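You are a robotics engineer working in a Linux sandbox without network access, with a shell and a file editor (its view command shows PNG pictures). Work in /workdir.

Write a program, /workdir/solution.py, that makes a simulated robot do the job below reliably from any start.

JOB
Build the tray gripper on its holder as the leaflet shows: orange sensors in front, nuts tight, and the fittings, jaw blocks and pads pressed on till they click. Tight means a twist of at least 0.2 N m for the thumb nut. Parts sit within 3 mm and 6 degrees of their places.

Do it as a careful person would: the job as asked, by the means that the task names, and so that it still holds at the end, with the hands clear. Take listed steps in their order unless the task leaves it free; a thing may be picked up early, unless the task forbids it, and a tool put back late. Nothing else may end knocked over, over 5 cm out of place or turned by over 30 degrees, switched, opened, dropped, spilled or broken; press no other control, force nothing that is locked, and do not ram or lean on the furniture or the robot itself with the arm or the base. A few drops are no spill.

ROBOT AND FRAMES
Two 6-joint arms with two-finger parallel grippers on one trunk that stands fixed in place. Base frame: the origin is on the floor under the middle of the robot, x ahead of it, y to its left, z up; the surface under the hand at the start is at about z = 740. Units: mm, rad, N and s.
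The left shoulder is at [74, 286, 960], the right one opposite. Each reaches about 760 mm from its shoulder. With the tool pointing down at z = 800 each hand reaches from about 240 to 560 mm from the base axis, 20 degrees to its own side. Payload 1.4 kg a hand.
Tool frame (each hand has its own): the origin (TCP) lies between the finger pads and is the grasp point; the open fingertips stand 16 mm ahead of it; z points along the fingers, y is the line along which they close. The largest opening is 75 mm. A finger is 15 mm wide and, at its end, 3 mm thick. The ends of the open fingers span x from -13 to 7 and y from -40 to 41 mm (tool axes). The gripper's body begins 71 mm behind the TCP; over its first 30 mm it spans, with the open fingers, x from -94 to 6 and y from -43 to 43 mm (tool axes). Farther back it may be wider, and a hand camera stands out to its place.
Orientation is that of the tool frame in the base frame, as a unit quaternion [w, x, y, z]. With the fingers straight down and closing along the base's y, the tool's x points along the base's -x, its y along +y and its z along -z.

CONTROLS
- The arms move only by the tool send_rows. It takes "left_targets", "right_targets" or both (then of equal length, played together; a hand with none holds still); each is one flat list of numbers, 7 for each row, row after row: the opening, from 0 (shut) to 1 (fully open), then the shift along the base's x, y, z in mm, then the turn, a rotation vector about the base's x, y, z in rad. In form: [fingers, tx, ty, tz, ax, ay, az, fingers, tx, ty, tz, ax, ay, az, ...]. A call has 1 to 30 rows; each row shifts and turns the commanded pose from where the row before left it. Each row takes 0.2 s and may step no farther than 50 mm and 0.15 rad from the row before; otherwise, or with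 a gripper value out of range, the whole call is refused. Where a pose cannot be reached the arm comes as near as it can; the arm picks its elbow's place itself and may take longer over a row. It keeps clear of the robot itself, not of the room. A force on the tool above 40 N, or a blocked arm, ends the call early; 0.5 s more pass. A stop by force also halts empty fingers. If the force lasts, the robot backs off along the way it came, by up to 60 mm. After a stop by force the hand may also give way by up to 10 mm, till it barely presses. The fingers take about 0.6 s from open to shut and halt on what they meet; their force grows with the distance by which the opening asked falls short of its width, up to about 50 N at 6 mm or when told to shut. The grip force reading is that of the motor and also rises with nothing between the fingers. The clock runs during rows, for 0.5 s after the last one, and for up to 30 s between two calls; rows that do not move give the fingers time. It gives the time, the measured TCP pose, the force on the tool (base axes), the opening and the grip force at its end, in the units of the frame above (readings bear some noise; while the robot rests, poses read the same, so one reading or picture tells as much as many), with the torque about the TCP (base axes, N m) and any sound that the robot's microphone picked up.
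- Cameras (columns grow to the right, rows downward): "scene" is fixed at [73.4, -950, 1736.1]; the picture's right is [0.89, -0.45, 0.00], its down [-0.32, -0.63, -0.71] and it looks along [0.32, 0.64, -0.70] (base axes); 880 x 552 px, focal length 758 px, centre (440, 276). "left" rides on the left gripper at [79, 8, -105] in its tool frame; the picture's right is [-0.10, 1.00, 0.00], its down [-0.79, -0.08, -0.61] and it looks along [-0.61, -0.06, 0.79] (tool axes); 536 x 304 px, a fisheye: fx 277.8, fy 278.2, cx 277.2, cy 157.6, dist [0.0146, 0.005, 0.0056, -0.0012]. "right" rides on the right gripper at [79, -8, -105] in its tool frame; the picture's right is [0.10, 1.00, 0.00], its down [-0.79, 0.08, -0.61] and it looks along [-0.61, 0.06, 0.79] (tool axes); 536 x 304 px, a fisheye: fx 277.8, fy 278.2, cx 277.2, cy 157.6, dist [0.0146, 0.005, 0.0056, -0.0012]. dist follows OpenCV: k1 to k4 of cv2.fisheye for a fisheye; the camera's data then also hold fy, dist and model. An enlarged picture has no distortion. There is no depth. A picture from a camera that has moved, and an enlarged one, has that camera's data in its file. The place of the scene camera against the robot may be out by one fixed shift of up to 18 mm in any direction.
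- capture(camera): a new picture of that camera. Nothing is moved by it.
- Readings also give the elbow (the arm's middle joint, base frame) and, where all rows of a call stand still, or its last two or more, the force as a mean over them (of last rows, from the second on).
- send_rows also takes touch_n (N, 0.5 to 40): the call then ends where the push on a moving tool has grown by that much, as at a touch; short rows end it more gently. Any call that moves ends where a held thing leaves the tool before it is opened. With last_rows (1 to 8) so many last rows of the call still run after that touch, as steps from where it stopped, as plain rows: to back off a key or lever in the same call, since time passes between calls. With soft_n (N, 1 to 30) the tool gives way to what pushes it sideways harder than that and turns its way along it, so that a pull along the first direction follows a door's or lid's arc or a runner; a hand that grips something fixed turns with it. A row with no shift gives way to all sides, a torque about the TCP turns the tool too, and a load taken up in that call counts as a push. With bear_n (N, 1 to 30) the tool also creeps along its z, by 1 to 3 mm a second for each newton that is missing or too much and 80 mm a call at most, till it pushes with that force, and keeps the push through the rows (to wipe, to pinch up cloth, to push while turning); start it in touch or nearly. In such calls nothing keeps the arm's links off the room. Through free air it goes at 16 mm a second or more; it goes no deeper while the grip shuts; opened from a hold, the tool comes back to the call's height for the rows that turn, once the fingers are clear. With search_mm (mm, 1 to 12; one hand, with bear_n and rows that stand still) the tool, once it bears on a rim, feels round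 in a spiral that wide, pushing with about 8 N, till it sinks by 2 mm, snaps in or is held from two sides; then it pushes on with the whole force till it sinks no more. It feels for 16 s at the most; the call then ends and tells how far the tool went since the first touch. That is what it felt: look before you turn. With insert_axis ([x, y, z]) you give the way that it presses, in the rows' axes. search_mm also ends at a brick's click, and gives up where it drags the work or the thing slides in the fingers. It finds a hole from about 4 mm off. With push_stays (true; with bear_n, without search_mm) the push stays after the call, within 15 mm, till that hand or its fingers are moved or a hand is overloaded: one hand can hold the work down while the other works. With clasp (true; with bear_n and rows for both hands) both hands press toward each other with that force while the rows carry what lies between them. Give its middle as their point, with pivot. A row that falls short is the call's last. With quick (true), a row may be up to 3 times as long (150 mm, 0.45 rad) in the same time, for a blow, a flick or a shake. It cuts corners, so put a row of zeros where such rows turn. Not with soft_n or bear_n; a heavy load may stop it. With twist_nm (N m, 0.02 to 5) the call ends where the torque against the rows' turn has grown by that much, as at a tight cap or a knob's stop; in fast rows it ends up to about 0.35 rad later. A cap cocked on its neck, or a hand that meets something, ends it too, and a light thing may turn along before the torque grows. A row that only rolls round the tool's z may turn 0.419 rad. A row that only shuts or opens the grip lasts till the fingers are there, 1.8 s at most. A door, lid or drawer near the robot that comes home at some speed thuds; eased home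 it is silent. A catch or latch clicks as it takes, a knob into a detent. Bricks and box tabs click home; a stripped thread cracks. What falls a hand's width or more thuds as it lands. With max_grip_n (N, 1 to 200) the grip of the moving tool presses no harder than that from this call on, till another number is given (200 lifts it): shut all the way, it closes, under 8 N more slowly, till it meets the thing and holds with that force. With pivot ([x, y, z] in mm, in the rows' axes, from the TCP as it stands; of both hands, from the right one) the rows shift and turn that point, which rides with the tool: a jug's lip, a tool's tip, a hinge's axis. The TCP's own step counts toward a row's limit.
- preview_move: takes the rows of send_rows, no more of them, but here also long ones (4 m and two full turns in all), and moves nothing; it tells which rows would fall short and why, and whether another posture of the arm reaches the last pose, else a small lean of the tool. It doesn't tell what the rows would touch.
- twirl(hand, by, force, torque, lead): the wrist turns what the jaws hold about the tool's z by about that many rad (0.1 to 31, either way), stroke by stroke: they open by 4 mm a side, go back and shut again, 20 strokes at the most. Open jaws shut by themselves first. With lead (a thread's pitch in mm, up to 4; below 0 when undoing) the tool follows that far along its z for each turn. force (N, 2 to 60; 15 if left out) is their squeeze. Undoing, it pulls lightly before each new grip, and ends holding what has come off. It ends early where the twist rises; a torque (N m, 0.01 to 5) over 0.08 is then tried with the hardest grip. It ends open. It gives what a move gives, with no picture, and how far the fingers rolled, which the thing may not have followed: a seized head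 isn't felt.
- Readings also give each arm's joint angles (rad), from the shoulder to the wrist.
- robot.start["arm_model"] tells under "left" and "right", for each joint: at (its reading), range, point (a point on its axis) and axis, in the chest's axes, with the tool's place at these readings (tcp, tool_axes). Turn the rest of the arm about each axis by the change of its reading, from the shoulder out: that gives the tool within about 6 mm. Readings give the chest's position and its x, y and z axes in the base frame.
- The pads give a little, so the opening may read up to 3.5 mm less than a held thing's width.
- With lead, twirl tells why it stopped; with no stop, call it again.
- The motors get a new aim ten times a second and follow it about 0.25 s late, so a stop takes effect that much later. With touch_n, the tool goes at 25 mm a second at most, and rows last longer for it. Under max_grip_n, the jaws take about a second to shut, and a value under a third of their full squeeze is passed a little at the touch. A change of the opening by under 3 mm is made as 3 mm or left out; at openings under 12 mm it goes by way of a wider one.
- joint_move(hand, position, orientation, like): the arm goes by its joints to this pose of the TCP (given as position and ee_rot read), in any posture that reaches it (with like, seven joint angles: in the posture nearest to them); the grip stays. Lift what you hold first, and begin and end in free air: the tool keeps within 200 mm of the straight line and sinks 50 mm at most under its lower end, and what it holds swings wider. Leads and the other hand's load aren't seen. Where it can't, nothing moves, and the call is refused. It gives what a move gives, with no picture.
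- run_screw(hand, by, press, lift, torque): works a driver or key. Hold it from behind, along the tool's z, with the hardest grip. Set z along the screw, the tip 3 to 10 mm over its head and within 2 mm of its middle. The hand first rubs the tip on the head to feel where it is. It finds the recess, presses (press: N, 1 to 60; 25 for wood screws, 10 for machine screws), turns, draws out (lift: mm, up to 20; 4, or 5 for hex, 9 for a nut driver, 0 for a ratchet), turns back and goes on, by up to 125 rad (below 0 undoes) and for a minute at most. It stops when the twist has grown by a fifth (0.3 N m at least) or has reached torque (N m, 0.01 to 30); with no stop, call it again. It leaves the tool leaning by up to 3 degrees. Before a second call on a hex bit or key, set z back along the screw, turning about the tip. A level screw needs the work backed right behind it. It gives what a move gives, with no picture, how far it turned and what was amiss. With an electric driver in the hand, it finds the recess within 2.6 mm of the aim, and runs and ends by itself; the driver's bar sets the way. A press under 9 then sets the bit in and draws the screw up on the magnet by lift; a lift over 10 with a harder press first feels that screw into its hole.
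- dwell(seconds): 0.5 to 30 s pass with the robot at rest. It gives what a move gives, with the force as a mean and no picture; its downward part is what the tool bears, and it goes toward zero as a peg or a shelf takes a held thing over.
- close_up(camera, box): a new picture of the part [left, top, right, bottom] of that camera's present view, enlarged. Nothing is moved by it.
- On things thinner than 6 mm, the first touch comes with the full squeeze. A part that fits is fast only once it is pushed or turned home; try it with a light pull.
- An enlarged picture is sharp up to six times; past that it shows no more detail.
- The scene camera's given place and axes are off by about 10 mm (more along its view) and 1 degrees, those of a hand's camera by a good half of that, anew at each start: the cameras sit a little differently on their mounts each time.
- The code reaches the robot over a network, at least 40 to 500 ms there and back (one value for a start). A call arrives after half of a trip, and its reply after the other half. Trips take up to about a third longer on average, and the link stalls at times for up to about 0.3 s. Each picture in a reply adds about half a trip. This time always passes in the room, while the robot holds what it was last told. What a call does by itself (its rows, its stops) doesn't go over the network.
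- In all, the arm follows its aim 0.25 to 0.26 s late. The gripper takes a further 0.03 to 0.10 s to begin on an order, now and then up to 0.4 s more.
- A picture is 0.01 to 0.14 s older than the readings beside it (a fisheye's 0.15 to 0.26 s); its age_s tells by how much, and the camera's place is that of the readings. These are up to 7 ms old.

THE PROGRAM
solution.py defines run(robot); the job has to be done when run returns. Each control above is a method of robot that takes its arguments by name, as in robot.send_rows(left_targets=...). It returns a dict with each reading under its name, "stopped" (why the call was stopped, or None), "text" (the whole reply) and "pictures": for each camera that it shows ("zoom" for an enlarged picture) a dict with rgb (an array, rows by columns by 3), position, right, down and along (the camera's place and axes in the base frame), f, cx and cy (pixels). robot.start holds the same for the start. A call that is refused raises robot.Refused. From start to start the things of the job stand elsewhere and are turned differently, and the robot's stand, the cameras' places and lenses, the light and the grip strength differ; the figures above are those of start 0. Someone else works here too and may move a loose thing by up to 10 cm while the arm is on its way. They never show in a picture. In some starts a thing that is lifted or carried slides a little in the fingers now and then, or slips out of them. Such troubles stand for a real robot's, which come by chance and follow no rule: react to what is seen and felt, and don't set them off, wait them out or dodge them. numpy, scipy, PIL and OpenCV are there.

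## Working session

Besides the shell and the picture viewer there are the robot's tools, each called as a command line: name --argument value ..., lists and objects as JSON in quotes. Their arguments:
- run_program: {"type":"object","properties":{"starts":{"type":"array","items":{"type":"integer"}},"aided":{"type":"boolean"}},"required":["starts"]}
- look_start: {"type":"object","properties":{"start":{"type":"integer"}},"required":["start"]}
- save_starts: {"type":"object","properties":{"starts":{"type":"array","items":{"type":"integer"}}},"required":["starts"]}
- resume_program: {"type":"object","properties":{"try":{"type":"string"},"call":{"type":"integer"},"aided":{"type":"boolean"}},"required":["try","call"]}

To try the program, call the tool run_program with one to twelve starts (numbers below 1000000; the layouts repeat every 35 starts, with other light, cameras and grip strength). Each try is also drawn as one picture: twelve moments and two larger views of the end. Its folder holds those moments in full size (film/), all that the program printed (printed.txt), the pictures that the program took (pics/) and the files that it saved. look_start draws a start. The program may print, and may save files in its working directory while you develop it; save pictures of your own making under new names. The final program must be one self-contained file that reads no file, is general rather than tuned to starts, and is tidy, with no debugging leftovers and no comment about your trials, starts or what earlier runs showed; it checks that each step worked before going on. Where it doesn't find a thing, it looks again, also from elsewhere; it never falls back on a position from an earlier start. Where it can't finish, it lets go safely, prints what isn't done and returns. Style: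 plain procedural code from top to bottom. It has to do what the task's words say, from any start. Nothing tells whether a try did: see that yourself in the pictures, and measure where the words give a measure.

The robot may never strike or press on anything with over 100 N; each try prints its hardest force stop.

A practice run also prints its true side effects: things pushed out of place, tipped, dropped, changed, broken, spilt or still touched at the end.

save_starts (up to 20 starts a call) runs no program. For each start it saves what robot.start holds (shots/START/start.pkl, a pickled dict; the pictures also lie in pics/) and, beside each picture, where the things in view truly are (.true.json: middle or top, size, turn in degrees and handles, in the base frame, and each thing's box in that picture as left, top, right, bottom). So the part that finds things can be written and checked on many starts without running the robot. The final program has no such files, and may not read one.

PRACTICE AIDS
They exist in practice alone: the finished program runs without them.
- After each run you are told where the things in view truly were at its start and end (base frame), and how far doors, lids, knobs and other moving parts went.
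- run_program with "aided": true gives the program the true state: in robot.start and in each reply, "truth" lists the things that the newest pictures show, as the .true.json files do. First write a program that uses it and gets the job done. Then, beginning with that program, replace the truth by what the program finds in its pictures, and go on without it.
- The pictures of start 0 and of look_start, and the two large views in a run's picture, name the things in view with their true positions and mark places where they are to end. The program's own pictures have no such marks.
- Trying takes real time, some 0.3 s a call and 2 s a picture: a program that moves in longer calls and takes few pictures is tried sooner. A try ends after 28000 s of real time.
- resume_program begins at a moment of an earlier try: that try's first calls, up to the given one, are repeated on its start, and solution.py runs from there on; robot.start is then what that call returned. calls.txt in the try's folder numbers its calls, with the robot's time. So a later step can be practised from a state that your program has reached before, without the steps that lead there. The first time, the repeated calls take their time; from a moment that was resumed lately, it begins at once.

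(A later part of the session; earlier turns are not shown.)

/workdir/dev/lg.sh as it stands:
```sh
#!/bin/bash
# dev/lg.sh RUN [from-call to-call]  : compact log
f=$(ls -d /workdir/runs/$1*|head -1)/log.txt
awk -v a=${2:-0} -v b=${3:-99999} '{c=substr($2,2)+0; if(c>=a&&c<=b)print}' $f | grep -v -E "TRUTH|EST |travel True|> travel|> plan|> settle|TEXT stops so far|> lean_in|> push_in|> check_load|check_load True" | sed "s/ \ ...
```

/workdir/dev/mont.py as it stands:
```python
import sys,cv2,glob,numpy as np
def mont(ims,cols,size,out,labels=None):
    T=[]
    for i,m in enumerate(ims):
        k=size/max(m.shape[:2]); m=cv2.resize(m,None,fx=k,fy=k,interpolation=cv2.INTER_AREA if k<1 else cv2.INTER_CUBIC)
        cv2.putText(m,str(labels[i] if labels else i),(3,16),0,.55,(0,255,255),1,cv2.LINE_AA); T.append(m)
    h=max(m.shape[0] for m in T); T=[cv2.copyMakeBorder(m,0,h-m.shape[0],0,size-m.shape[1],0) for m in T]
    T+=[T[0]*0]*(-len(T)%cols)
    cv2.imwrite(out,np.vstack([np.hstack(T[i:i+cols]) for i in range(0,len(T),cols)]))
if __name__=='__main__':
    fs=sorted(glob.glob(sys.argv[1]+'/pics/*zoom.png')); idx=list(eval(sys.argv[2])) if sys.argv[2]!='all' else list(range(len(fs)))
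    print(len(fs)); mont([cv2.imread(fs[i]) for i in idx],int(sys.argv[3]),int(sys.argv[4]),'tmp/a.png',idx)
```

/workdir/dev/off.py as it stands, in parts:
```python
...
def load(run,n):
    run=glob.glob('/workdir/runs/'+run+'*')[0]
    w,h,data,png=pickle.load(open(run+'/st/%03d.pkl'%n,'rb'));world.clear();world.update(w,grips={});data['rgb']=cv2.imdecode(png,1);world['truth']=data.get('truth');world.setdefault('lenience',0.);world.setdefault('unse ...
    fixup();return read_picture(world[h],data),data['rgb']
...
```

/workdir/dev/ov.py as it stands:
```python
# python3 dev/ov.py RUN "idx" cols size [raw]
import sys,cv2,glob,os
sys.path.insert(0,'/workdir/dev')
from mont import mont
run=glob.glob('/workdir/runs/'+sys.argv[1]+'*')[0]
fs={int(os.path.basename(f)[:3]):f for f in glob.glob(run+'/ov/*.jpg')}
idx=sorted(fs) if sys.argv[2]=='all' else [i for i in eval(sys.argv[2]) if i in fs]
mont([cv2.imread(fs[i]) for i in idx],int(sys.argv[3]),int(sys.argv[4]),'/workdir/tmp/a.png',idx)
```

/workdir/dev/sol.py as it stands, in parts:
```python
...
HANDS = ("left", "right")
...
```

View /workdir/tmp/a.png

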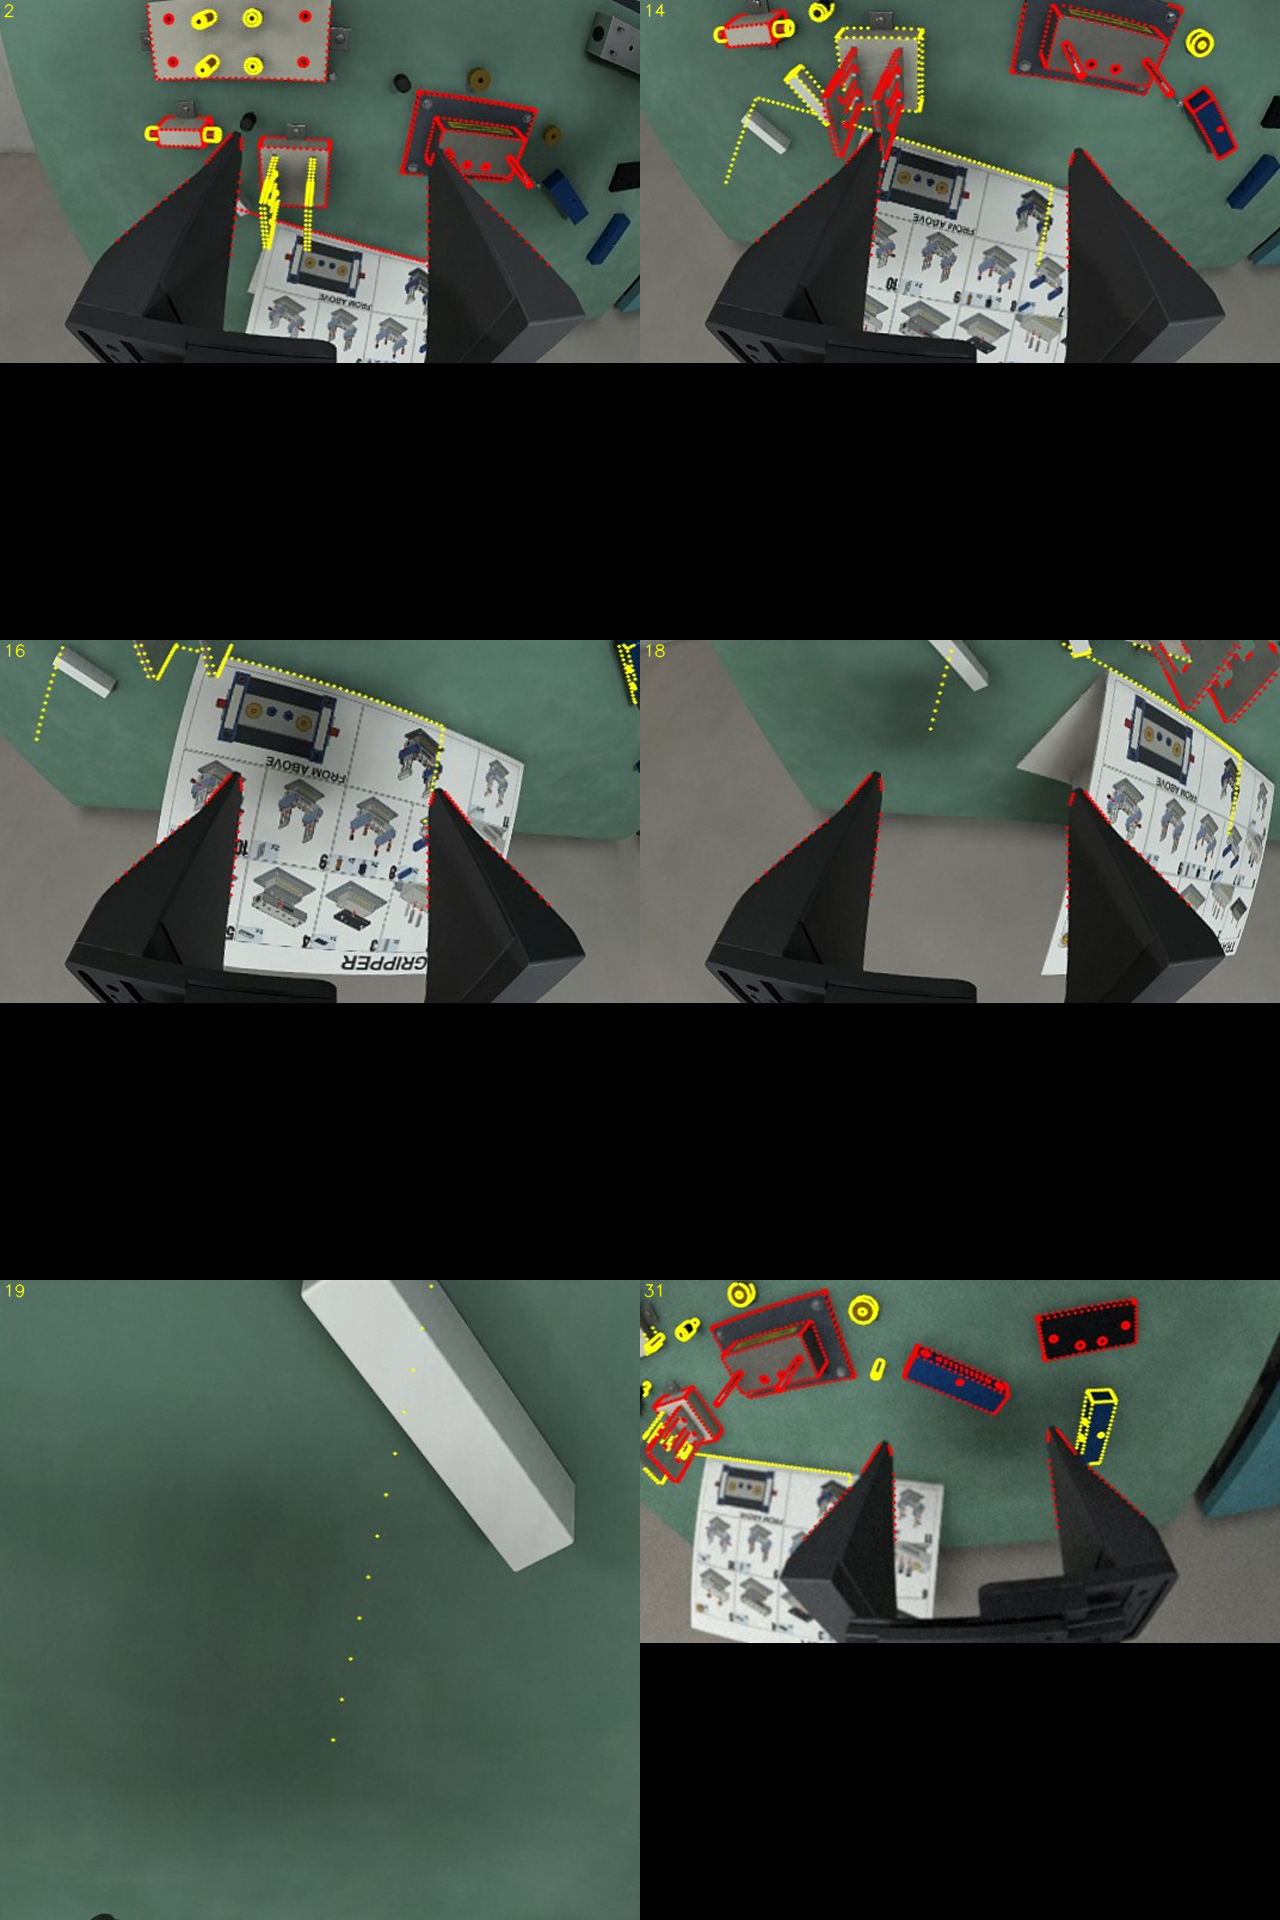

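```bash
cd /workdir; grep -n -i -B1 -A8 "leaflet" src/20_shapes.py | head -60; cat dev/off.py; cat src/40_filter.py
```

```text
156-    "block": shape(box((-11, -30, 0), (11, 30, 34), LIGHT), *tabs(0, 11)),
157:    "leaflet": shape(
158-        solid([(x, y, z) for y in (-210, 210) for x, z in ((0, 0), (0, 5), (149, 262), (260, 0))]),
159-        edge((0, -210, 5), (0, 210, 5), (-.87, 0, .5)),
160-        *both(lambda s: [edge((0, 210 * s, 5), (58, 210 * s, 105), (-.87, 0, .5))]),
161-        {"patches": [[.577 * z - 4, y, z, -.87, 0, .5, LIGHT] for y in range(-195, 196, 26) for z in (11, 40)]
162-         + [[-10, y, 0, *Z, GREEN] for y in range(-195, 196, 18)]
163-         + [[x, y, 0, *Z, GREEN] for y in (-224, 224) for x in range(0, 30, 6)]}),
164-    "dowel": shape(rod((0, 0, 1.35), 4, 27.9, METAL), rod((0, 0, 0), 2.7, 30.6, PLAIN, (), 6),
165-                   ring(30.6 * Z, 2.7, Z, METAL), ring(0 * Z, 2.7, -Z, METAL)),
# offline: load the state saved at a picture.  from off import *; pic,rgb=load('007_start0',14)
import sys,glob,pickle,os,time
sys.path.insert(0,'/workdir/dev')
import sol
from sol import *
from mont import mont
np.set_printoptions(precision=2,suppress=True,linewidth=200)
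def desc(T): return f"{T[:3,3].round(1)} yaw{np.arctan2(T[1,0],T[0,0])/DEG:.1f} tilt{np.arccos(np.clip(T[2,2],-1,1))/DEG:.1f}"
def fixup():
    for h in HANDS:
        if 'mount' not in world[h]: world[h]['mount']=new_errors(np.zeros(6),1e-10*np.eye(6))
def load(run,n):
    run=glob.glob('/workdir/runs/'+run+'*')[0]
    w,h,data,png=pickle.load(open(run+'/st/%03d.pkl'%n,'rb'));world.clear();world.update(w,grips={});data['rgb']=cv2.imdecode(png,1);world['truth']=data.get('truth');world.setdefault('lenience',0.);world.setdefault('unseen',np.ones(len(TABLE_GRID)));[(t.setdefault('last',None),t.setdefault('misses',0)) for t in world['things']];world.setdefault('green',np.ones(len(TABLE_GRID)))
    fixup();return read_picture(world[h],data),data['rgb']
def overlay(pic,rgb,k=1,extra=(),only=None,gain=1.25):
    im=cv2.resize(cv2.convertScaleAbs(np.asarray(rgb)[...,::-1].copy(),alpha=gain),None,fx=k,fy=k,interpolation=cv2.INTER_CUBIC)
    L=[(pic['hand'] if t['kind']=='hand' else SHAPES[t['kind']],relation(t,pic['arm']['camera'])[0],bodies(but=[t]),(0,0,255) if t.get('seen')==world['pictures'] else (0,255,255)) for t in (things()+[pic['arm']] if only is None else only)]
    for body,C,bl,col in L+[(b,C,[],(255,0,255)) for b,C in extra]:
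        p,d,_=in_view(pic,body,C,bl)
        for a in project(pic,apply(C,p)): cv2.circle(im,tuple(int(v) for v in ((a+.5)*k-.5)*16),14+4*k,col,-1,cv2.LINE_AA,4)
    return im
def fd(f): return None if not f else f"n{f['count']} e{f['edges']:.2f} c{f['colours']:.2f} s{f['surprise']:.1f} "+(f"pin{f['pinned']} m{f['merit']:.2f}" if 'merit' in f else '')
def show(ims,cols,size,labels=None): mont(ims,cols,size,'/workdir/tmp/a.png',labels)
def topview(mark=None,tools=(),c=None,r=260,k=1.2):
    c=(middle(mark) if c is None else c)[:2];n=int(2*r*k);im=np.full((n,n,3),(120,150,110),np.uint8);px=lambda p:np.c_[(c[1]-p[:,1]+r)*k,(c[0]-p[:,0]+r)*k].astype(np.int32)
    S=[(apply(pose(t),s),t is mark) for t in things() for s in SHAPES[t['kind']]['solids']]
    for p,m in sorted(S,key=lambda s:s[0][:,2].max()):
        h=cv2.convexHull(px(p));v=int(min(255,60+(p[:,2].max()-TABLE)*1.6));cv2.fillConvexPoly(im,h,(0,0,255) if m else (v,v,v));cv2.polylines(im,[h],True,(0,0,0))
    for T,g in tools:
        for s in hand_shape(g)['solids']: cv2.polylines(im,[cv2.convexHull(px(apply(T,s)))],True,(255,0,0))
    for h in HANDS: cv2.circle(im,tuple(int(v) for v in px(BASE[h][None])[0]),int(490*k),(0,255,255))
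    return im
# ---------------------------------------------------------------------------------- the estimate
# world["x"] and world["P"] are the mean and covariance of all errors. An arm has a small twist
# on its mount and, per joint, an offset, a give under weight, a play by direction and a wobble that changes
# as it moves. A thing (a camera too) has a small twist on its frame, which is given in the frame of what it is on.
# world["unseen"] tells how easily a missing thing could have been overlooked at each point of
# TABLE_GRID, and world["green"] how much more often than not the table's top was seen there.

TABLE_GRID = np.stack(np.meshgrid(np.arange(190, 811, 20.), np.arange(-640, 641, 20.), [TABLE + 9]), axis=-1).reshape(-1, 3)
WOBBLE = np.array([.05, .05, .06, .15, .15, .15]) * DEG
ARM_MEAN = np.ravel([(0, 0, 0, 0, -.7, 0), (0, .55, 0, 0, 0, 0), (0, .03, .02, .5, .55, .22),
                     (-.08, -.025, 0, .01, -.03, -.05), np.zeros(6)]) * DEG
ARM_SIGMA = np.ravel([(3 / DEG, 3 / DEG, 2.5 / DEG, .3, .4, 0), (.5, .4, .5, 2.5, 2, 2), (0, .025, .045, .25, .4, .3),
                      (.04, .025, .03, .06, .07, .07), WOBBLE / DEG]) * DEG


def new_errors(mean, covariance):
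    """Adds entries to the estimate and gives their slice."""
    n = len(world["x"])
    world["x"] = np.r_[world["x"], mean]
    world["P"] = np.pad(world["P"], (0, len(mean)))
    world["P"][n:, n:] = covariance
    return slice(n, len(world["x"]))


def new_arm(hand):
    """An arm's mount and swing make up for what the offsets of its wrist do to the place of a tool that points down."""
    A = np.eye(30)
    A[0, 9], A[1, 10], A[6, 10] = 240, -45, -.28
    at = new_errors(ARM_MEAN, A @ np.diag(ARM_SIGMA ** 2) @ A.T)
    return {"kind": "hand", "name": hand, "mount": slice(at.start, at.start + 6), "at": slice(at.start + 6, at.stop),
            "holds": None, "lag": np.zeros(6), "green": np.array([-.25, -.16, 4.6]), "opening": 1., "parked": False}


def new_thing(kind):
    return {"kind": kind, "at": new_errors(np.zeros(6), np.eye(6)), "on": None, "base": np.eye(4),
            "known": False, "done": False, "last": None, "misses": 0}


def locate_hand(arm, read):
    """The true tool frame for a reading, and how it changes with the estimate."""
    hand, load = arm["name"], KINDS[arm["holds"]["kind"]]["mass"] if arm["holds"] else 0
    _, points, axes = skeleton(hand, joints_for(hand, read, as_read=True)[0], as_read=True)
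    factors = np.array([np.ones(6), gravity_torques(read, points, axes, load), arm["lag"], np.ones(6)])
    errors = (world["x"][arm["at"]].reshape(4, 6) * factors).sum(0)
    T, J, before = mount_of(hand) @ shift(-BASE[hand]), np.zeros((6, len(world["x"]))), []
    for point, axis, error in zip(points, axes, errors):
        R = turn(axis * error)
        before.append((apply(T, point), T[:3, :3] @ axis))
        T = T @ frame(R, point - R @ point)
    points, axes = np.swapaxes(before, 0, 1)
    J[:, arm["mount"]] = adjoint(mount_of(hand))
    J[:, arm["at"]] = np.tile(np.c_[np.cross(points, axes), axes].T, 4) * factors.ravel()
    return T @ read, J


def locate(thing):
    """The frame of an arm's tool or of a thing in the base frame, and how it changes with the estimate."""
    if thing is None:
        return np.eye(4), np.zeros((6, len(world["x"])))
    if thing["kind"] == "hand":
        return locate_hand(thing, thing["read"])
    T, J = locate(thing["on"])
    T = T @ thing["base"] @ twist(world["x"][thing["at"]])
    J[:, thing["at"]] += adjoint(T)
    return T, J


def pose(thing):
    return locate(thing)[0]


def middle(thing):
    return apply(pose(thing), SHAPES[thing["kind"]]["middle"])


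def relation(thing, other):
    """The frame of a thing in that of another, and how it changes (as a twist of the thing)."""
    (T, J), (U, K) = locate(thing), locate(other)
    return inverse(U) @ T, adjoint(inverse(T)) @ (J - K)


def reading_for(arm, T):
    """What the arm reads when its tool truly is at T."""
    read = T
    for _ in range(4):
        read = read @ inverse(locate_hand(arm, read)[0]) @ T
    return read


def put(thing, on, base, covariance):
    """Gives a thing a new place and forgets the old one."""
    at = thing["at"]
    thing.update(on=on, base=base, known=True)
    world["x"][at], world["P"][at], world["P"][:, at] = 0, 0, 0
    world["P"][at, at] = covariance


def attach(thing, on, spin=np.eye(4)):
    """Lets a thing ride on something else, from where it is; spin moves its frame within its own symmetry."""
    base, H = relation(thing, on)
    A = np.eye(len(world["x"]))
    A[thing["at"]] = adjoint(inverse(spin)) @ H
    world["P"] = A @ world["P"] @ A.T
    world["x"][thing["at"]] = 0
    thing.update(on=on, base=base @ spin)


def forget(thing):
    """Gives up a thing's place. It is most likely to be found near there."""
    thing.update(last=middle(thing), known=False, on=None, misses=0)
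    world["unseen"] = np.ones(len(TABLE_GRID))


def loosen(thing, covariance):
    world["P"][thing["at"], thing["at"]] += covariance


def play(thing, along, around, point=None):
    """A covariance for a thing that shifts and turns about its middle, with the axes of the base frame."""
    A = adjoint(frame(pose(thing)[:3, :3].T, SHAPES[thing["kind"]]["middle"] if point is None else point))
    return without_spin(thing["kind"], A @ spread(np.zeros(3), along, around) @ A.T)


def without_spin(kind, covariance):
    keep = np.r_[np.ones(5), 1e-2 if KINDS[kind].get("sides") == ROUND else 1]
    return covariance * np.outer(keep, keep)


def wobble_of(arm):
    return slice(arm["at"].stop - 6, arm["at"].stop)


def shake(arm, amount, extra=0.):
    """After a move of that many rad, part of the wobble is new."""
    at, kept = wobble_of(arm), np.exp(-amount / .6)
    world["x"][at] *= kept
    world["P"][at] *= kept
    world["P"][:, at] *= kept
    world["P"][at, at] += np.diag(WOBBLE ** 2) * (1 - kept ** 2 + extra)


def correct(measure, weight, pull=0.):
    """Takes in a measurement: measure() gives values h and their change; they cost h.weight.h / 2 - pull.h."""
    x, P = world["x"].copy(), world["P"]
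    for _ in range(3):
        h, H = measure()
        gain = P @ H.T @ np.linalg.inv(np.eye(len(h)) + weight @ H @ P @ H.T)
        world["x"] = x + gain @ (pull - weight @ (h - H @ (world["x"] - x)))
    P = P - gain @ weight @ (H @ P)
    world["P"] = (P + P.T) / 2


def correct_relation(thing, other, T, weight, pull=0.):
    """Takes in that a thing is at T in the frame of another, in the directions that have weight."""
    def measure():
        U, H = relation(thing, other)
        return untwist(inverse(T) @ U), H
    correct(measure, weight, pull)


def within_table(points):
    """How far points are inside the table's edges, seen from above."""
    lines = ConvexHull(TABLE_GRID[world["green"] > 0, :2]).equations
    return -(points[..., :2] @ lines[:, :2].T + lines[:, 2]).max(-1)


def other_arm(arm):
    return world[HANDS[arm["name"] == "left"]]


def things(*kinds):
    return [t for t in world["things"] if t["known"] and (not kinds or t["kind"] in kinds)]


def loose_things():
    return [t for t in things() if t["on"] is None and t["kind"] not in FIXTURES]


def bodies(but=()):
    """The shapes and frames of all that stands about."""
    return [(SHAPES[t["kind"]], pose(t)) for t in things() if not any(t is b for b in but)] + [(SHELF, np.eye(4))]
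```

```bash
cd /workdir; python3 dev/sm.py 026_start10/ | sed 's/ sk0,0//g; s/GO_AND_SEE/G/g' | grep -E "^(plate|pin|pad|jaw c336)" | fold -w 220; W=200 dev/lg.sh 026_start10 553 600 | grep -v "take_bear" | head -150
```

```text
jaw c336 p114: [l t36s0>t-54s0 LAY] !check_load(c349) [l t-27s0>t63s0] FORGET(jaw c358) - !take(c359) G FALLEN [l t-28s0>t63s0] L2.8 p1.28 L-0.5 L-3.0 L-5.3 L-8.6 @[-0.1 -0. -1. ] y0.1 t0.5 PRESS_ON_TOP <snap> @[0. 0.1 -
2. ] y-0.0 t0.4  308s
plate c555 p184: [r t18s1>t18s0] !take(c557) [r t18s1>t18s0] !take(c559) [r t36s1>t36s0] L15.5 p-0.3 @[-0.1 -0. -0.3] y-0.0 t1.2  81s
plate c582 p195: [r t36s1>t36s0] FORGET(plate c584) - !take(c584) G FORGET(pad c586) G FORGET(pad c590) - G G G G G G - G G - - G - G FALLEN [l t-19s11>t27s0] FORGET(plate c647) - !take(c647) G !travel(c651) FALLEN [l t-
4s3>t45s0] FORGET(plate c659) FALLEN !take(c660) [l t11s11>t90s0 sl0.5 sk-12,0] FORGET(plate c663) - !take(c663) G FALLEN [l t-2s2>t27s0] FORGET(plate c673) FALLEN !take(c674) [l t15s4>t45s0] FORGET(plate c679) - !take(c
680) G !travel(c684) FALLEN [l t-50s10>t36s0 LAY] FORGET(plate c691) - !take(c691) G - FALLEN [l t5s4>t90s0] FORGET(plate c700) - !take(c700) G FALLEN NONE NUDGE FORGET(plate c711) FALLEN [l t29s18>t-72s0 sl1 sk-12,15] F
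ORGET(plate c713) - !take(c713) G - - FALLEN [l t-37s37>t9s0] FORGET(plate c721) - !take(c721) G G - G - G - - - G - FALLEN [r t43s10>t36s0] !take(c743) [r t18s6>t27s0] L18.6 L11.7 p-0.1 @[0.1 -0. -0.1] y-0.2 t1.8  1319s
pin c769 p304: [r t-9s0>t-18s15] !check_load(c782) !check_load(c782) !check_load(c784) !check_load(c784) !bring(c784) !install(c784) PUT_AWAY [r t-41s30>t-39s30] !check_load(c800) !check_load(c803) !check_load(c803) !che
ck_load(c805) !check_load(c807) !check_load(c807) L18.7 p-1.2 @[0. -0. 0.4] y0.0 t0.8  164s
pin c816 p318: [r t0s0>t45s45] FORGET(pin c819) - !take(c819) G - G - G FOUND [r t0s0>t45s45] !check_load(c849) !check_load(c851) L12.2 p1.58 @[0. -0. 1.1] y0.0 t2.0  161s
pad c860 p339: G G G G G G G G G G G - G G G - - G - G G G G G G G G G G - - - - - G G - G - G - - - G - - - - - - G G G G FALLEN G G - - - G G G G - - [r t17s1>t18s1] !check_load(c1025) L10.6 L4.03 p0.27 L-0.1 <snap> L-
1.3 @[0.1 0. -0.1] y-0.3 t0.4  1960s
pad c1050 p458: G G G G G G G G G G G FOUND [r t36s0>t36s2] !check_load(c1100) !check_load(c1102) L5.4 p0.68 L0.29 <snap> L-1.0 @[0. 0. -0.2] y-0.2 t0.4  437s
c553 r n5 o23 [-3.3 -13.2 39.7] -> t940.0 [375.6, 71.9, 919.8] F [-0.9, 0.3, 0.3] gap 22.6 0.0 
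c553 > find_on_seat right sensor sensor [0. 0. 0.] yaw75.0 tilt0.0
c553 > look_at_seat right sensor sensor 3 0.5
c554 PIC 183 r zoom f973
c554 fit jaw n80 e0.85 c1.00 s2.0 r6 [0.9 0.1 -0.3] 0.3deg
c554 fit jaw wobble n77 e0.84 c1.00 s0.6 r28 [1. 0.5 -0.9] 0.3deg
c554 fit sensor n85 e0.89 c0.27 s0.3 r6 [-0.1 -0.2 0.3] 0.5deg
c555 PIC 184 l zoom f1091
c555 fit jaw n129 e0.84 c1.00 s1.5 r0 [-0.1 -0.3 0. ] 0.1deg
c555 fit jaw wobble n129 e0.88 c1.00 s0.3 r21 [0.2 -1.1 -0.2] 0.2deg
c555 fit holder n123 e0.76 c0.83 s0.7 r1 [-0.1 -0. -0. ] 0.1deg
c555 fit jaw n117 e0.82 c1.00 s1.3 r1 [0.1 -0.2 0. ] 0.2deg
c555 fit head n73 e0.93 c1.00 s1.2 r1 [-0.2 0. 0.1] 0.1deg
c555 fit block n65 e0.94 c0.91 s0.7 r0 [-0.2 -0. -0. ] 0.1deg
c555 fit sensor n85 e0.72 c1.00 s0.3 r2 [-0. -0. -0.1] 0.2deg
c555 fit sensor wide n85 e0.71 c1.00 s0.2 r25 [-0.1 0.1 0.2] 1.5deg
c555 < look_at_seat True [-0. 0. 0.] yaw75.0 tilt0.2
c555 < find_on_seat True [-0. 0. 0.] yaw-0.0 tilt0.2
c555 < install True 
c555 > make_fast sensor sensor
c555 < make_fast True 
c555 < fit_part True 
c555 SNAP call 553
c555 > fit_part plate
c555 > next_leg plate arr
c555 < next_leg tuple [493. -239. 799.] cost2.2 right w4.0 sl0 sk0,0 t18s1>t18s0 final
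c555 > take plate leg
c556 r n15 o14 [103.6 -304.4 -34.9] -> t945.9 [478.2, -233.7, 887.4] F [-0.2, 0.4, -0.5] gap 13.6 0.0 
c557 PIC 185 r zoom f749
c557 fit plate n157 e0.82 c0.06 s3.8 r6 [-0. 1.5 -0.2] 0.7deg
c557 fit pad n27 e0.74 c0.08 s0.3 r3 [0.4 -0. 0.3] 0.2deg
c557 fit plate n154 e0.62 c0.07 s1.6 r5 [-1.1 -0.5 -0.6] 0.5deg
c557 fit plate wide n74 e0.68 c0.08 s2.6 r25 [-2.8 -2.9 -0.9] 3.6deg
c557 < take False 
c557 > next_leg plate arr
c557 < next_leg tuple [493. -239. 799.] cost2.2 right w4.0 sl0 sk0,0 t18s1>t18s0 final
c557 > take plate leg
c558 r n3 o14 [0.6 2.2 -2.9] -> t947.9 [479.2, -231.6, 883.9] F [-0.6, 0.0, 1.3] gap 13.6 0.1 
c559 PIC 186 r zoom f731
c559 fit plate n157 e0.76 c0.06 s2.9 r5 [0. -0.9 -0.6] 0.4deg
c559 fit pad n31 e0.81 c0.07 s2.0 r3 [0.8 -0.7 0.2] 0.4deg
c559 fit plate n122 e0.57 c0.08 s4.8 r5 [-0.6 -1.1 -0.5] 0.4deg
c559 fit plate wide n74 e0.54 c0.08 s3.5 r26 [4.2 -2. 0.6] 4.8deg
c559 < take False 
c559 > next_leg plate arr
c559 < next_leg tuple [493. -196. 799.] cost3.6 right w4.0 sl0 sk0,0 t36s1>t36s0 final
c559 > take plate leg
c560 r n8 o14 [-13. 41.2 -2.8] -> t950.8 [465.7, -188.9, 881.5] F [-0.5, 0.0, -0.5] gap 13.6 0.0 
c561 PIC 187 r zoom f749
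c561 fit plate n151 e0.74 c0.06 s1.5 r7 [0.1 -0.7 0.1] 0.6deg
c561 fit pad n77 e0.73 c0.01 s1.9 r4 [0.7 0.4 0.3] 0.5deg
c561 fit plate n70 e0.86 c0.08 s0.5 r6 [-1.3 0.2 -0.9] 0.4deg
c562 r n6 o14 [23.7 -1.5 -33. ] -> t953.0 [489.1, -190.8, 848.1] F [-0.4, -0.8, 0.8] gap 13.6 0.1 
c563 PIC 188 r zoom f609
c563 fit plate n138 e0.74 c0.11 s6.4 r5 [0.5 -1.3 -0.2] 0.5deg
c563 fit pad n79 e0.75 c0.02 s1.4 r3 [0.5 -0.7 0.3] 0.6deg
c563 fit plate n72 e0.83 c0.14 s1.7 r5 [-0.8 -0.1 -1. ] 0.5deg
c563 fit plate wide n70 e0.91 c0.33 s0.1 r26 [0.5 0.1 -3.7] 1.2deg
c564 r n2 o14 [1.3 -1.2 -1.6] -> t954.5 [490.5, -192.6, 846.3] F [-0.5, -0.1, 0.2] gap 13.6 0.0 
c565 r n1 o0 [0. 0. 0.] -> t955.5 [490.4, -192.6, 846.1] F [0.3, 1.1, 1.0] gap 3.4 54.2 
c566 r n4 o0 [0.1 -1. 32. ] -> t956.9 [490.1, -193.5, 876.4] F [0.1, 0.7, -1.1] gap 3.4 54.0 
c567 PIC 189 r zoom f603
c567 fit plate n138 e0.74 c0.07 s1.9 r15 [1.6 -1.3 -1.3] 0.4deg
c567 fit pad n90 e0.77 c0.02 s1.8 r8 [2.1 0.4 0.3] 0.3deg
c567 fit plate n86 e0.81 c1.00 s1.7 r18 [0.5 0.3 2.8] 0.4deg
c567 fit plate wide n77 e0.62 c1.00 s1.1 r27 [-5.5 -0.2 0.2] 5.3deg
c567 fit plate wide n91 e0.80 c1.00 s0.7 r61 [-0.3 0.2 3.2] 0.5deg
c567 < take True 
c567 > install right plate
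c567 > bring right plate
c568 r n14 o0 [-60.9 123.2 124.6] -> t960.9 [429.8, -70.1, 1001.9] F [0.4, -0.8, -1.8] gap 3.4 53.6 
c569 PIC 190 r zoom f602
c569 fit buffer n31 e0.94 c0.80 s0.1 r6 [-0.2 -0.2 -0.2] 0.2deg
c569 fit pad n90 e0.81 c0.01 s0.6 r2 [0.3 -0.1 -0.2] 0.2deg
c569 fit plate n92 e0.79 c0.50 s1.2 r13 [1.5 0. 1.9] 1.5deg
c569 fit plate wide n100 e0.78 c1.00 s1.1 r24 [1.6 0. 1.5] 2.4deg
c569 fit plate wide n92 e0.80 c1.00 s0.9 r59 [1.7 0. 1.5] 2.2deg
c570 PIC 191 l zoom f1055
c570 fit jaw n131 e0.83 c1.00 s0.9 r0 [-0.1 -0.2 -0.1] 0.1deg
c570 fit jaw wobble n129 e0.87 c0.98 s0.3 r20 [0.1 -0.9 -0.3] 0.2deg
c570 fit block n66 e0.95 c0.91 s0.8 r0 [-0.1 0. -0.1] 0.1deg
c570 fit sensor n86 e0.86 c0.97 s0.9 r1 [-0. -0. 0.1] 0.7deg
c570 fit sensor n85 e0.69 c0.90 s0.5 r1 [-0. -0. -0.1] 0.2deg
c570 fit jaw n37 e0.81 c1.00 s0.5 r1 [-0.1 0. -0. ] 0.1deg
c570 fit plate n174 e0.78 c1.00 s0.3 r13 [0.7 -0. -0.4] 1.4deg
c570 fit plate wide n174 e0.78 c1.00 s0.1 r22 [0.6 0.1 -0.3] 1.4deg
c570 fit plate wide n174 e0.75 c1.00 s0.3 r34 [1.4 -1.6 -0.9] 1.6deg
c570 < bring [0. 0. 0.] yaw180.0 tilt0.0 
c570 > find_mouth right plate [0. 0. 0.] yaw180.0 tilt0.0
c570 > aim right plate [0. 0. 0.] yaw180.0 tilt0.0
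c571 r n4 o0 [-1.8 1.4 -41.6] {'touch_n': 8} -> t964.5 [427.4, -69.0, 959.7] F [-1.8, -2.2, -1.6] gap 3.4 54.0 
c572 PIC 192 r zoom f602
c572 fit nut n31 e1.00 c1.00 s0.2 r4 [0.1 0.3 0.1] 0.1deg
c572 fit buffer n26 e0.92 c0.88 s1.8 r1 [0.1 0.4 0.2] 0.2deg
c572 fit fitting n26 e0.96 c1.00 s0.1 r1 [-0. 0. 0.1] 0.1deg
c572 fit pad n89 e0.81 c0.01 s0.5 r1 [0.2 0. -0. ] 0.2deg
c572 fit plate n94 e0.77 c0.25 s0.1 r3 [-0. -0.1 0.1] 0.1deg
c572 fit plate wide n92 e0.71 c1.00 s0.6 r20 [-1.2 -0.1 3.8] 1.9deg
c572 fit plate wide n92 e0.68 c0.33 s0.3 r57 [-1.2 -0.1 4.1] 1.4deg
c573 PIC 193 l zoom f1070
c573 fit jaw n127 e0.72 c1.00 s2.1 r0 [-0.1 -0.2 0. ] 0.2deg
c573 fit jaw wobble n126 e0.85 c0.98 s0.6 r21 [0.2 -1.5 -0.3] 0.2deg
c573 fit block n81 e0.96 c0.87 s0.8 r2 [0. 0.1 -0.5] 0.2deg
c573 fit jaw n58 e0.79 c1.00 s0.2 r2 [0. -0.1 -0.1] 0.0deg
c573 fit sensor n86 e0.88 c0.97 s1.3 r1 [0.3 -0.3 -0.1] 0.6deg
c573 fit sensor n85 e0.64 c0.86 s0.6 r1 [0.1 0. -0. ] 0.1deg
c573 fit plate n178 e0.76 c1.00 s1.0 r2 [0.8 -0.3 -0.3] 0.3deg
c573 fit plate wide n178 e0.74 c1.00 s1.1 r19 [-0.2 1.9 -0.4] 0.9deg
c573 fit plate wide n178 e0.74 c1.00 s1.0 r33 [-0.2 1.8 -0.4] 1.0deg
c573 < aim True 
c574 r n2 o0 [0.6 0.6 -0.5] -> t966.7 [428.0, -68.8, 959.2] F [1.2, 1.3, -0.7] gap 3.4 54.1 
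c575 r n2 o0 [0.2 0.1 0.2] -> t967.7 [428.1, -68.8, 958.9] F [-1.4, 0.2, -1.3] gap 3.4 53.9 
c576 r n15 o0 [-5.2 -2.2 -10. ] -> t971.4 [428.1, -69.0, 952.2] F [1.3, -0.2, -0.3] gap 3.4 54.3 
c577 r n3 o0 [5.2 2. 3.3] -> t972.6 [428.9, -69.0, 953.1] F [-0.1, 0.4, -1.3] gap 3.4 54.3 
c577 < lean_in 15.59 [0.2 -0.1 15.6] yaw179.9 tilt0.2
c577 < find_mouth True 
c577 > slide_in right plate
c578 r n9 o0 [-0.1 -0. -26.8] {'touch_n': 6} -> t974.8 [428.0, -68.6, 937.2] F [-1.2, -0.5, -0.9] gap 3.4 54.4 row 8: TOUCH 
c578 < push_in -0.34 [-0.2 -0.5 -0.3] yaw180.0 tilt0.2
c578 < slide_in True 
c579 r n1 o14 [0. 0. 0.] -> t975.9 [429.0, -67.9, 937.4] F [0.2, 0.2, 0.2] gap 14.2 0.0 
c580 r n6 o14 [-24.5 0.3 34.2] -> t977.7 [404.8, -67.3, 970.1] F [-0.6, -1.0, -1.1] gap 14.2 0.1 
c580 > find_on_seat right plate plate [0. 0. 0.] yaw180.0 tilt0.0
c580 > look_at_seat right plate plate 3 0.5
c581 PIC 194 r zoom f768
c581 fit jaw n31 e0.84 c1.00 s0.9 r5 [-0.3 0.2 -0.5] 0.1deg
c581 fit jaw wobble n31 e0.84 c1.00 s0.4 r23 [0.2 0.2 -0.9] 0.1deg
c581 fit nut n60 e0.92 c0.94 s0.4 r2 [-0.3 -0.2 0.1] 0.1deg
c581 fit sensor n28 e0.64 c1.00 s2.6 r4 [0.2 -0. 0.4] 0.1deg
c581 fit buffer n29 e0.86 c0.60 s0.8 r1 [0.1 0.2 0.1] 0.1deg
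c581 fit fitting n24 e0.92 c0.90 s0.1 r1 [-0.1 0. 0.1] 0.1deg
c581 fit pad n41 e0.78 c0.02 s2.0 r1 [0.4 0. 0.5] 0.2deg
c581 fit plate n68 e0.85 c0.08 s1.1 r15 [-0. -0.9 -0.6] 1.3deg
c581 fit plate wide n100 e0.73 c0.08 s0.2 r49 [2.4 -1.3 -0.6] 1.9deg
c582 PIC 195 l zoom f1062
c582 fit jaw n115 e0.90 c0.98 s0.8 r1 [0.3 -0.8 -0.1] 0.1deg
c582 fit block n82 e0.96 c0.89 s0.6 r1 [0.1 0. -0.1] 0.1deg
c582 fit jaw n75 e0.83 c1.00 s0.6 r1 [0.4 -0.6 -0.2] 0.1deg
c582 fit head n49 e0.92 c1.00 s0.5 r1 [-0. 0.1 0.1] 0.0deg
c582 fit sensor n86 e0.85 c0.97 s0.8 r1 [0.2 -0.2 -0. ] 0.5deg
c582 fit plate n157 e0.71 c1.00 s1.6 r3 [-0.4 -1.1 -0.4] 1.3deg
c582 fit plate wide n157 e0.75 c1.00 s0.3 r24 [-1. 0. -0.1] 1.9deg
c582 < look_at_seat True [-0.1 -0. -0.3] yaw180.0 tilt1.2
c582 < find_on_seat True [-0.1 -0. -0.3] yaw-0.0 tilt1.2
c582 < install True 
c582 > make_fast plate plate
c582 < make_fast True 
c582 < fit_part True 
c582 SNAP call 580
c582 > fit_part plate
```

```bash
cd /workdir/dev; cat > t10.py <<'E'
from off import *
run=sys.argv[1]
for h in HANDS:
    o=[]
    for f in sorted(glob.glob(f'/workdir/runs/{run}/st/*.pkl'))[::int(sys.argv[2])]:
        w,hh,data,png=pickle.load(open(f,'rb'));o.append(f"{f[-7:-4]}:{w[h]['green'].round(2)}")
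    print(h,' '.join(o))
E
python3 t10.py 026_start10 14; python3 ov.py 026_start10 "[2,12,157,185,187,197,198,199,340]" 3 520
```

```text
left 001:[-0.19 -0.21  4.43] 015:[-0.19 -0.21  4.43] 029:[-0.19 -0.21  4.42] 043:[-0.2  -0.22  4.34] 057:[-0.18 -0.2   4.49] 071:[-0.18 -0.2   4.47] 085:[-0.19 -0.21  4.24] 099:[-0.18 -0.22  4.41] 113:[-0.2  -0.21  4.41] 127:[-0.2  -0.21  4.51] 141:[-0.2  -0.21  4.64] 155:[-0.2  -0.21  4.44] 169:[-0.2  -0.22  4.4 ] 183:[-0.2  -0.21  4.33] 197:[-0.2  -0.21  4.37] 211:[-0.2  -0.21  4.37] 225:[-0.2  -0.21  4.37] 239:[-0.2  -0.21  4.37] 253:[-0.19 -0.21  4.45] 267:[-0.18 -0.2   4.5 ] 281:[-0.18 -0.21  4.34] 295:[-0.19 -0.21  4.46] 309:[-0.2  -0.21  4.39] 323:[-0.2  -0.21  4.3 ] 337:[-0.19 -0.21  4.37] 351:[-0.2  -0.22  4.39] 365:[-0.2  -0.22  4.39] 379:[-0.19 -0.21  4.44] 393:[-0.19 -0.21  4.57] 407:[-0.2  -0.21  4.57] 421:[-0.19 -0.21  4.54] 435:[-0.18 -0.21  4.43] 449:[-0.19 -0.2   4.47] 463:[-0.2  -0.21  4.46] 477:[-0.2  -0.21  4.46] 491:[-0.2  -0.21  4.48] 505:[-0.2  -0.21  4.42]
right 001:[-0.25 -0.16  4.6 ] 015:[-0.19 -0.23  4.6 ] 029:[-0.17 -0.23  4.52] 043:[-0.15 -0.21  4.61] 057:[-0.05 -0.21  4.04] 071:[ 0.06 -0.11  4.81] 085:[ 0.04 -0.12  4.37] 099:[ 0.08 -0.18  5.02] 113:[ 0.06 -0.11  4.64] 127:[ 0.06 -0.11  4.64] 141:[ 0.03 -0.09  4.55] 155:[ 0.08 -0.19  4.35] 169:[ 0.08 -0.18  4.71] 183:[ 0.09 -0.19  4.75] 197:[ 0.05 -0.14  4.47] 211:[ 0.06 -0.14  3.98] 225:[ 0.04 -0.1   4.37] 239:[ 0.06 -0.11  5.27] 253:[ 0.06 -0.12  4.86] 267:[ 0.06 -0.12  4.86] 281:[ 0.06 -0.12  4.91] 295:[ 0.08 -0.17  4.75] 309:[ 0.07 -0.16  4.71] 323:[ 0.05 -0.18  4.79] 337:[ 0.04 -0.12  4.46] 351:[ 0.06 -0.13  4.14] 365:[ 0.05 -0.16  4.54] 379:[ 0.08 -0.18  5.12] 393:[ 0.06 -0.15  4.46] 407:[ 0.05 -0.18  4.91] 421:[ 0.05 -0.18  4.91] 435:[ 0.05 -0.18  4.91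] 449:[ 0.06 -0.14  4.41] 463:[ 0.06 -0.1   4.17] 477:[ 0.06 -0.16  4.49] 491:[ 0.05 -0.11  5.2 ] 505:[ 0.01 -0.17  4.32]
```

View /workdir/tmp/a.png

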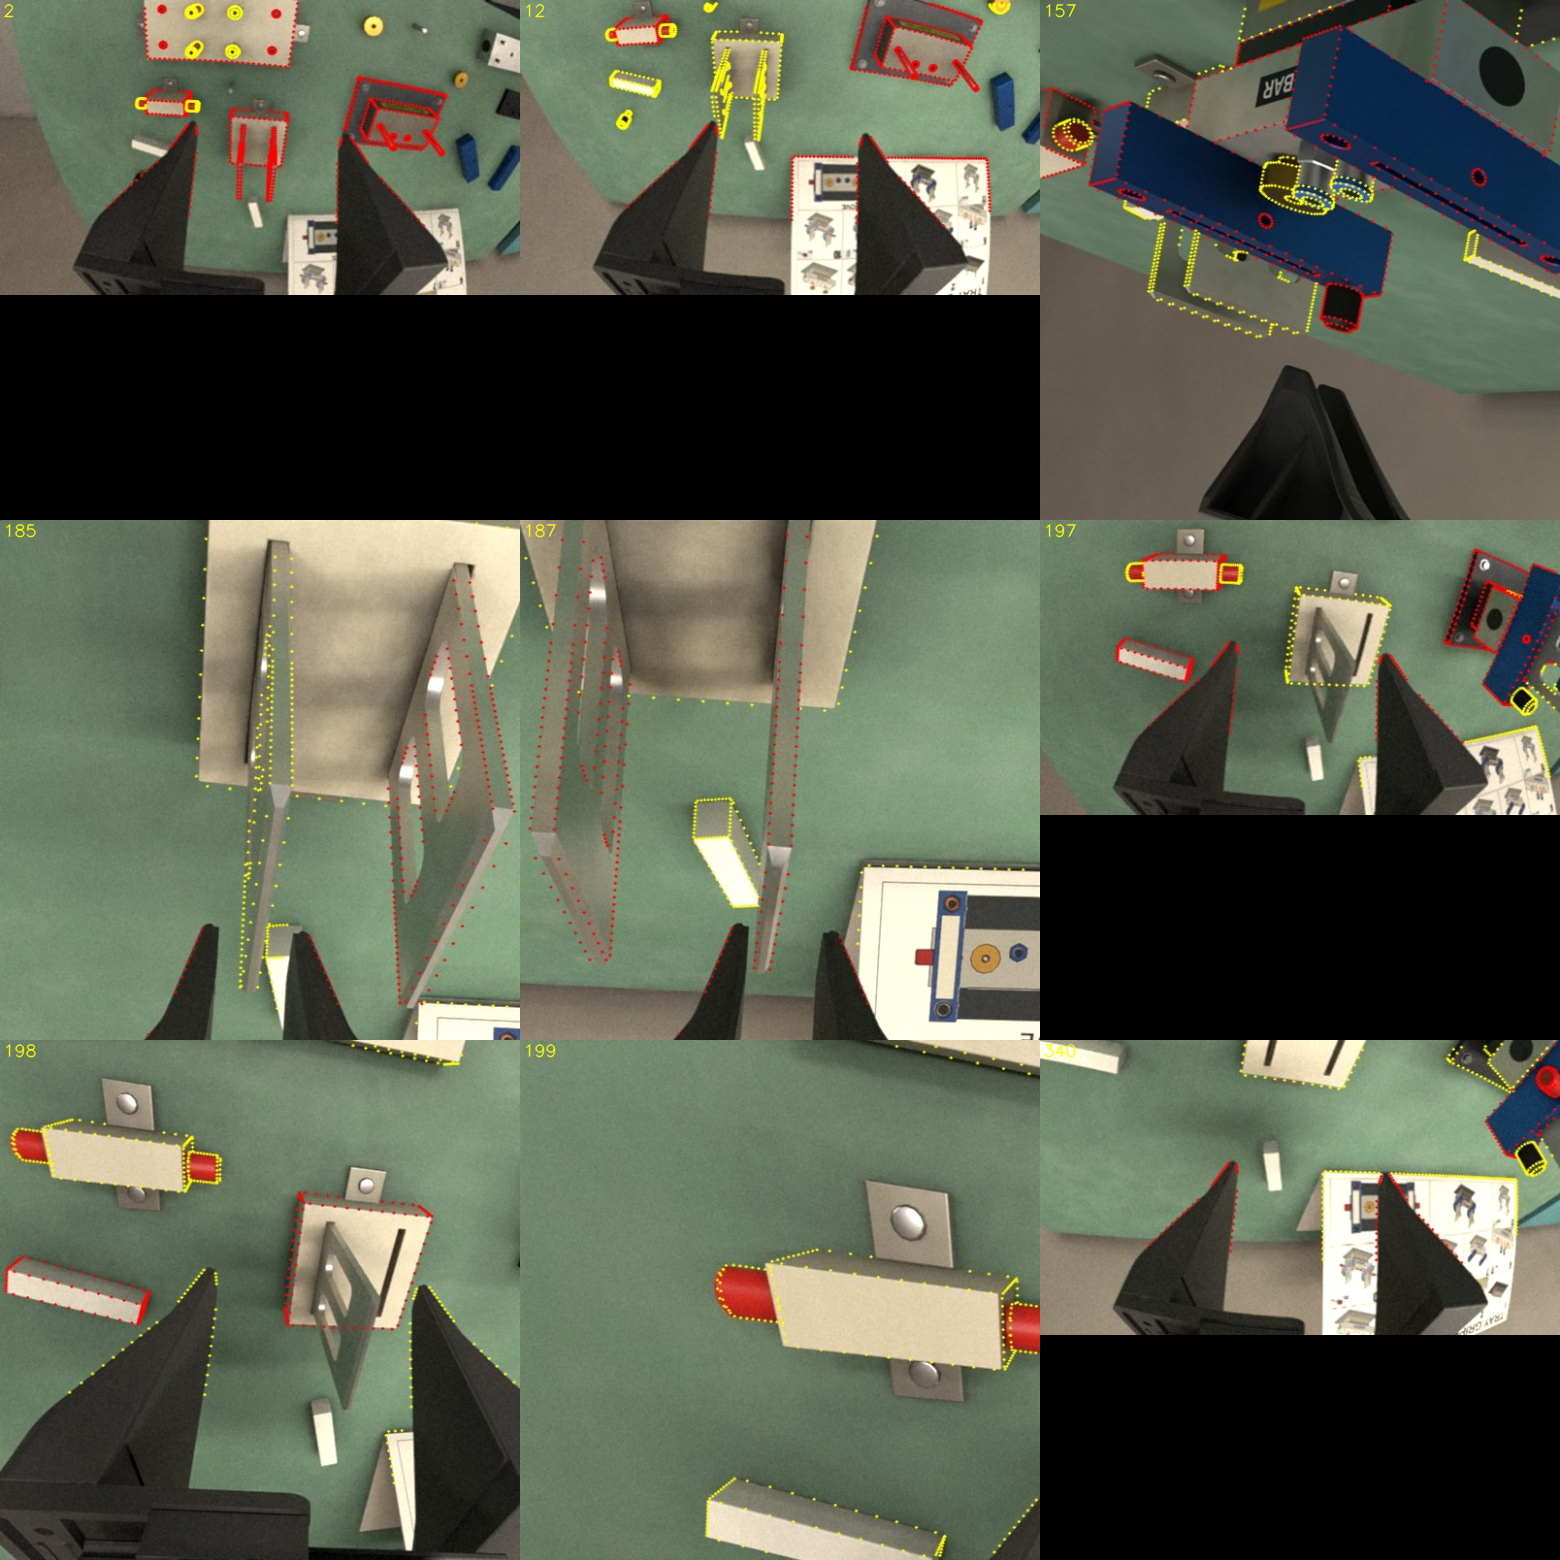

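```bash
cd /workdir/dev; cat > t11.py <<'E'
from off import *
for s in range(20):
    st=pickle.load(open(f'/workdir/shots/{s}/start.pkl','rb'));o=[]
    for h in HANDS:
        rgb=np.asarray(st['pictures'][h]['rgb'],np.float32);logs=np.log(cv2.GaussianBlur(rgb,(0,0),1.)+4)
        a,b,l=logs[...,0]-logs[...,1],logs[...,2]-logs[...,1],logs.mean(2);m=l>3.4
        H,ea,eb=np.histogram2d(a[m],b[m],bins=60,range=[(-.6,.6),(-.6,.6)]);H=cv2.GaussianBlur(H,(0,0),1.5)
        pk=np.argwhere((H==cv2.dilate(H,np.ones((5,5))))&(H>.04*H.max()));pk=sorted(pk,key=lambda p:-H[tuple(p)])
        o.append(' '.join(f"({ea[i]+.01:.2f},{eb[j]+.01:.2f}):{H[i,j]/a.size*14:.2f}" for i,j in pk[:3]))
    print(s,' | '.join(o))
E
python3 t11.py
```

```text
0 (-0.29,-0.13):0.45 (-0.05,-0.03):0.12 | (-0.27,-0.17):0.36 (-0.01,-0.09):0.17
1 (-0.27,-0.13):0.43 (-0.03,-0.03):0.14 | (-0.25,-0.13):0.29 (-0.01,-0.05):0.25
2 (-0.23,-0.21):0.44 (0.01,-0.11):0.13 | (-0.25,-0.15):0.36 (0.01,-0.09):0.18
3 (-0.25,-0.15):0.40 (-0.01,-0.05):0.14 | (-0.25,-0.21):0.40 (0.01,-0.15):0.15 (-0.03,-0.07):0.12
4 (-0.19,-0.21):0.36 (0.05,-0.09):0.16 | (-0.21,-0.19):0.43 (0.03,-0.07):0.14
5 (-0.27,-0.17):0.34 (-0.03,-0.07):0.21 | (-0.01,-0.05):0.34 (-0.27,-0.15):0.24
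6 (-0.25,-0.21):0.34 (-0.01,-0.11):0.18 | (0.01,-0.13):0.29 (-0.25,-0.21):0.25
7 (-0.25,-0.15):0.39 (0.01,-0.09):0.13 | (-0.23,-0.17):0.29 (-0.01,-0.07):0.25
8 (-0.27,-0.13):0.38 (-0.03,-0.01):0.14 | (-0.29,-0.13):0.36 (-0.03,-0.01):0.15
9 (-0.21,-0.19):0.39 (0.03,-0.09):0.12 | (-0.21,-0.19):0.35 (0.05,-0.13):0.16
10 (-0.19,-0.21):0.41 (0.05,-0.09):0.12 | (-0.17,-0.23):0.36 (0.07,-0.15):0.15
11 (-0.33,-0.13):0.35 (-0.07,-0.03):0.17 | (-0.09,-0.01):0.29 (-0.35,-0.09):0.27
12 (-0.21,-0.23):0.41 (0.03,-0.11):0.15 | (-0.21,-0.23):0.30 (0.05,-0.15):0.23
13 (-0.29,-0.15):0.38 (-0.05,-0.01):0.15 | (-0.25,-0.15):0.34 (0.03,-0.09):0.19
14 (-0.25,-0.15):0.32 (-0.01,-0.07):0.19 | (0.03,-0.07):0.33 (-0.21,-0.17):0.23
15 (-0.21,-0.17):0.41 (0.03,-0.09):0.14 | (0.03,-0.09):0.27 (-0.21,-0.17):0.26
16 (-0.25,-0.19):0.36 (-0.01,-0.07):0.18 | (-0.25,-0.17):0.32 (0.01,-0.09):0.24
17 (-0.23,-0.13):0.36 (0.03,-0.05):0.17 | (0.01,-0.03):0.28 (-0.25,-0.11):0.28
18 (-0.25,-0.17):0.37 (0.01,-0.07):0.15 | (-0.25,-0.17):0.40 (0.01,-0.11):0.17
19 (-0.31,-0.13):0.34 (-0.07,-0.03):0.16 | (-0.01,-0.07):0.34 (-0.25,-0.17):0.23
```

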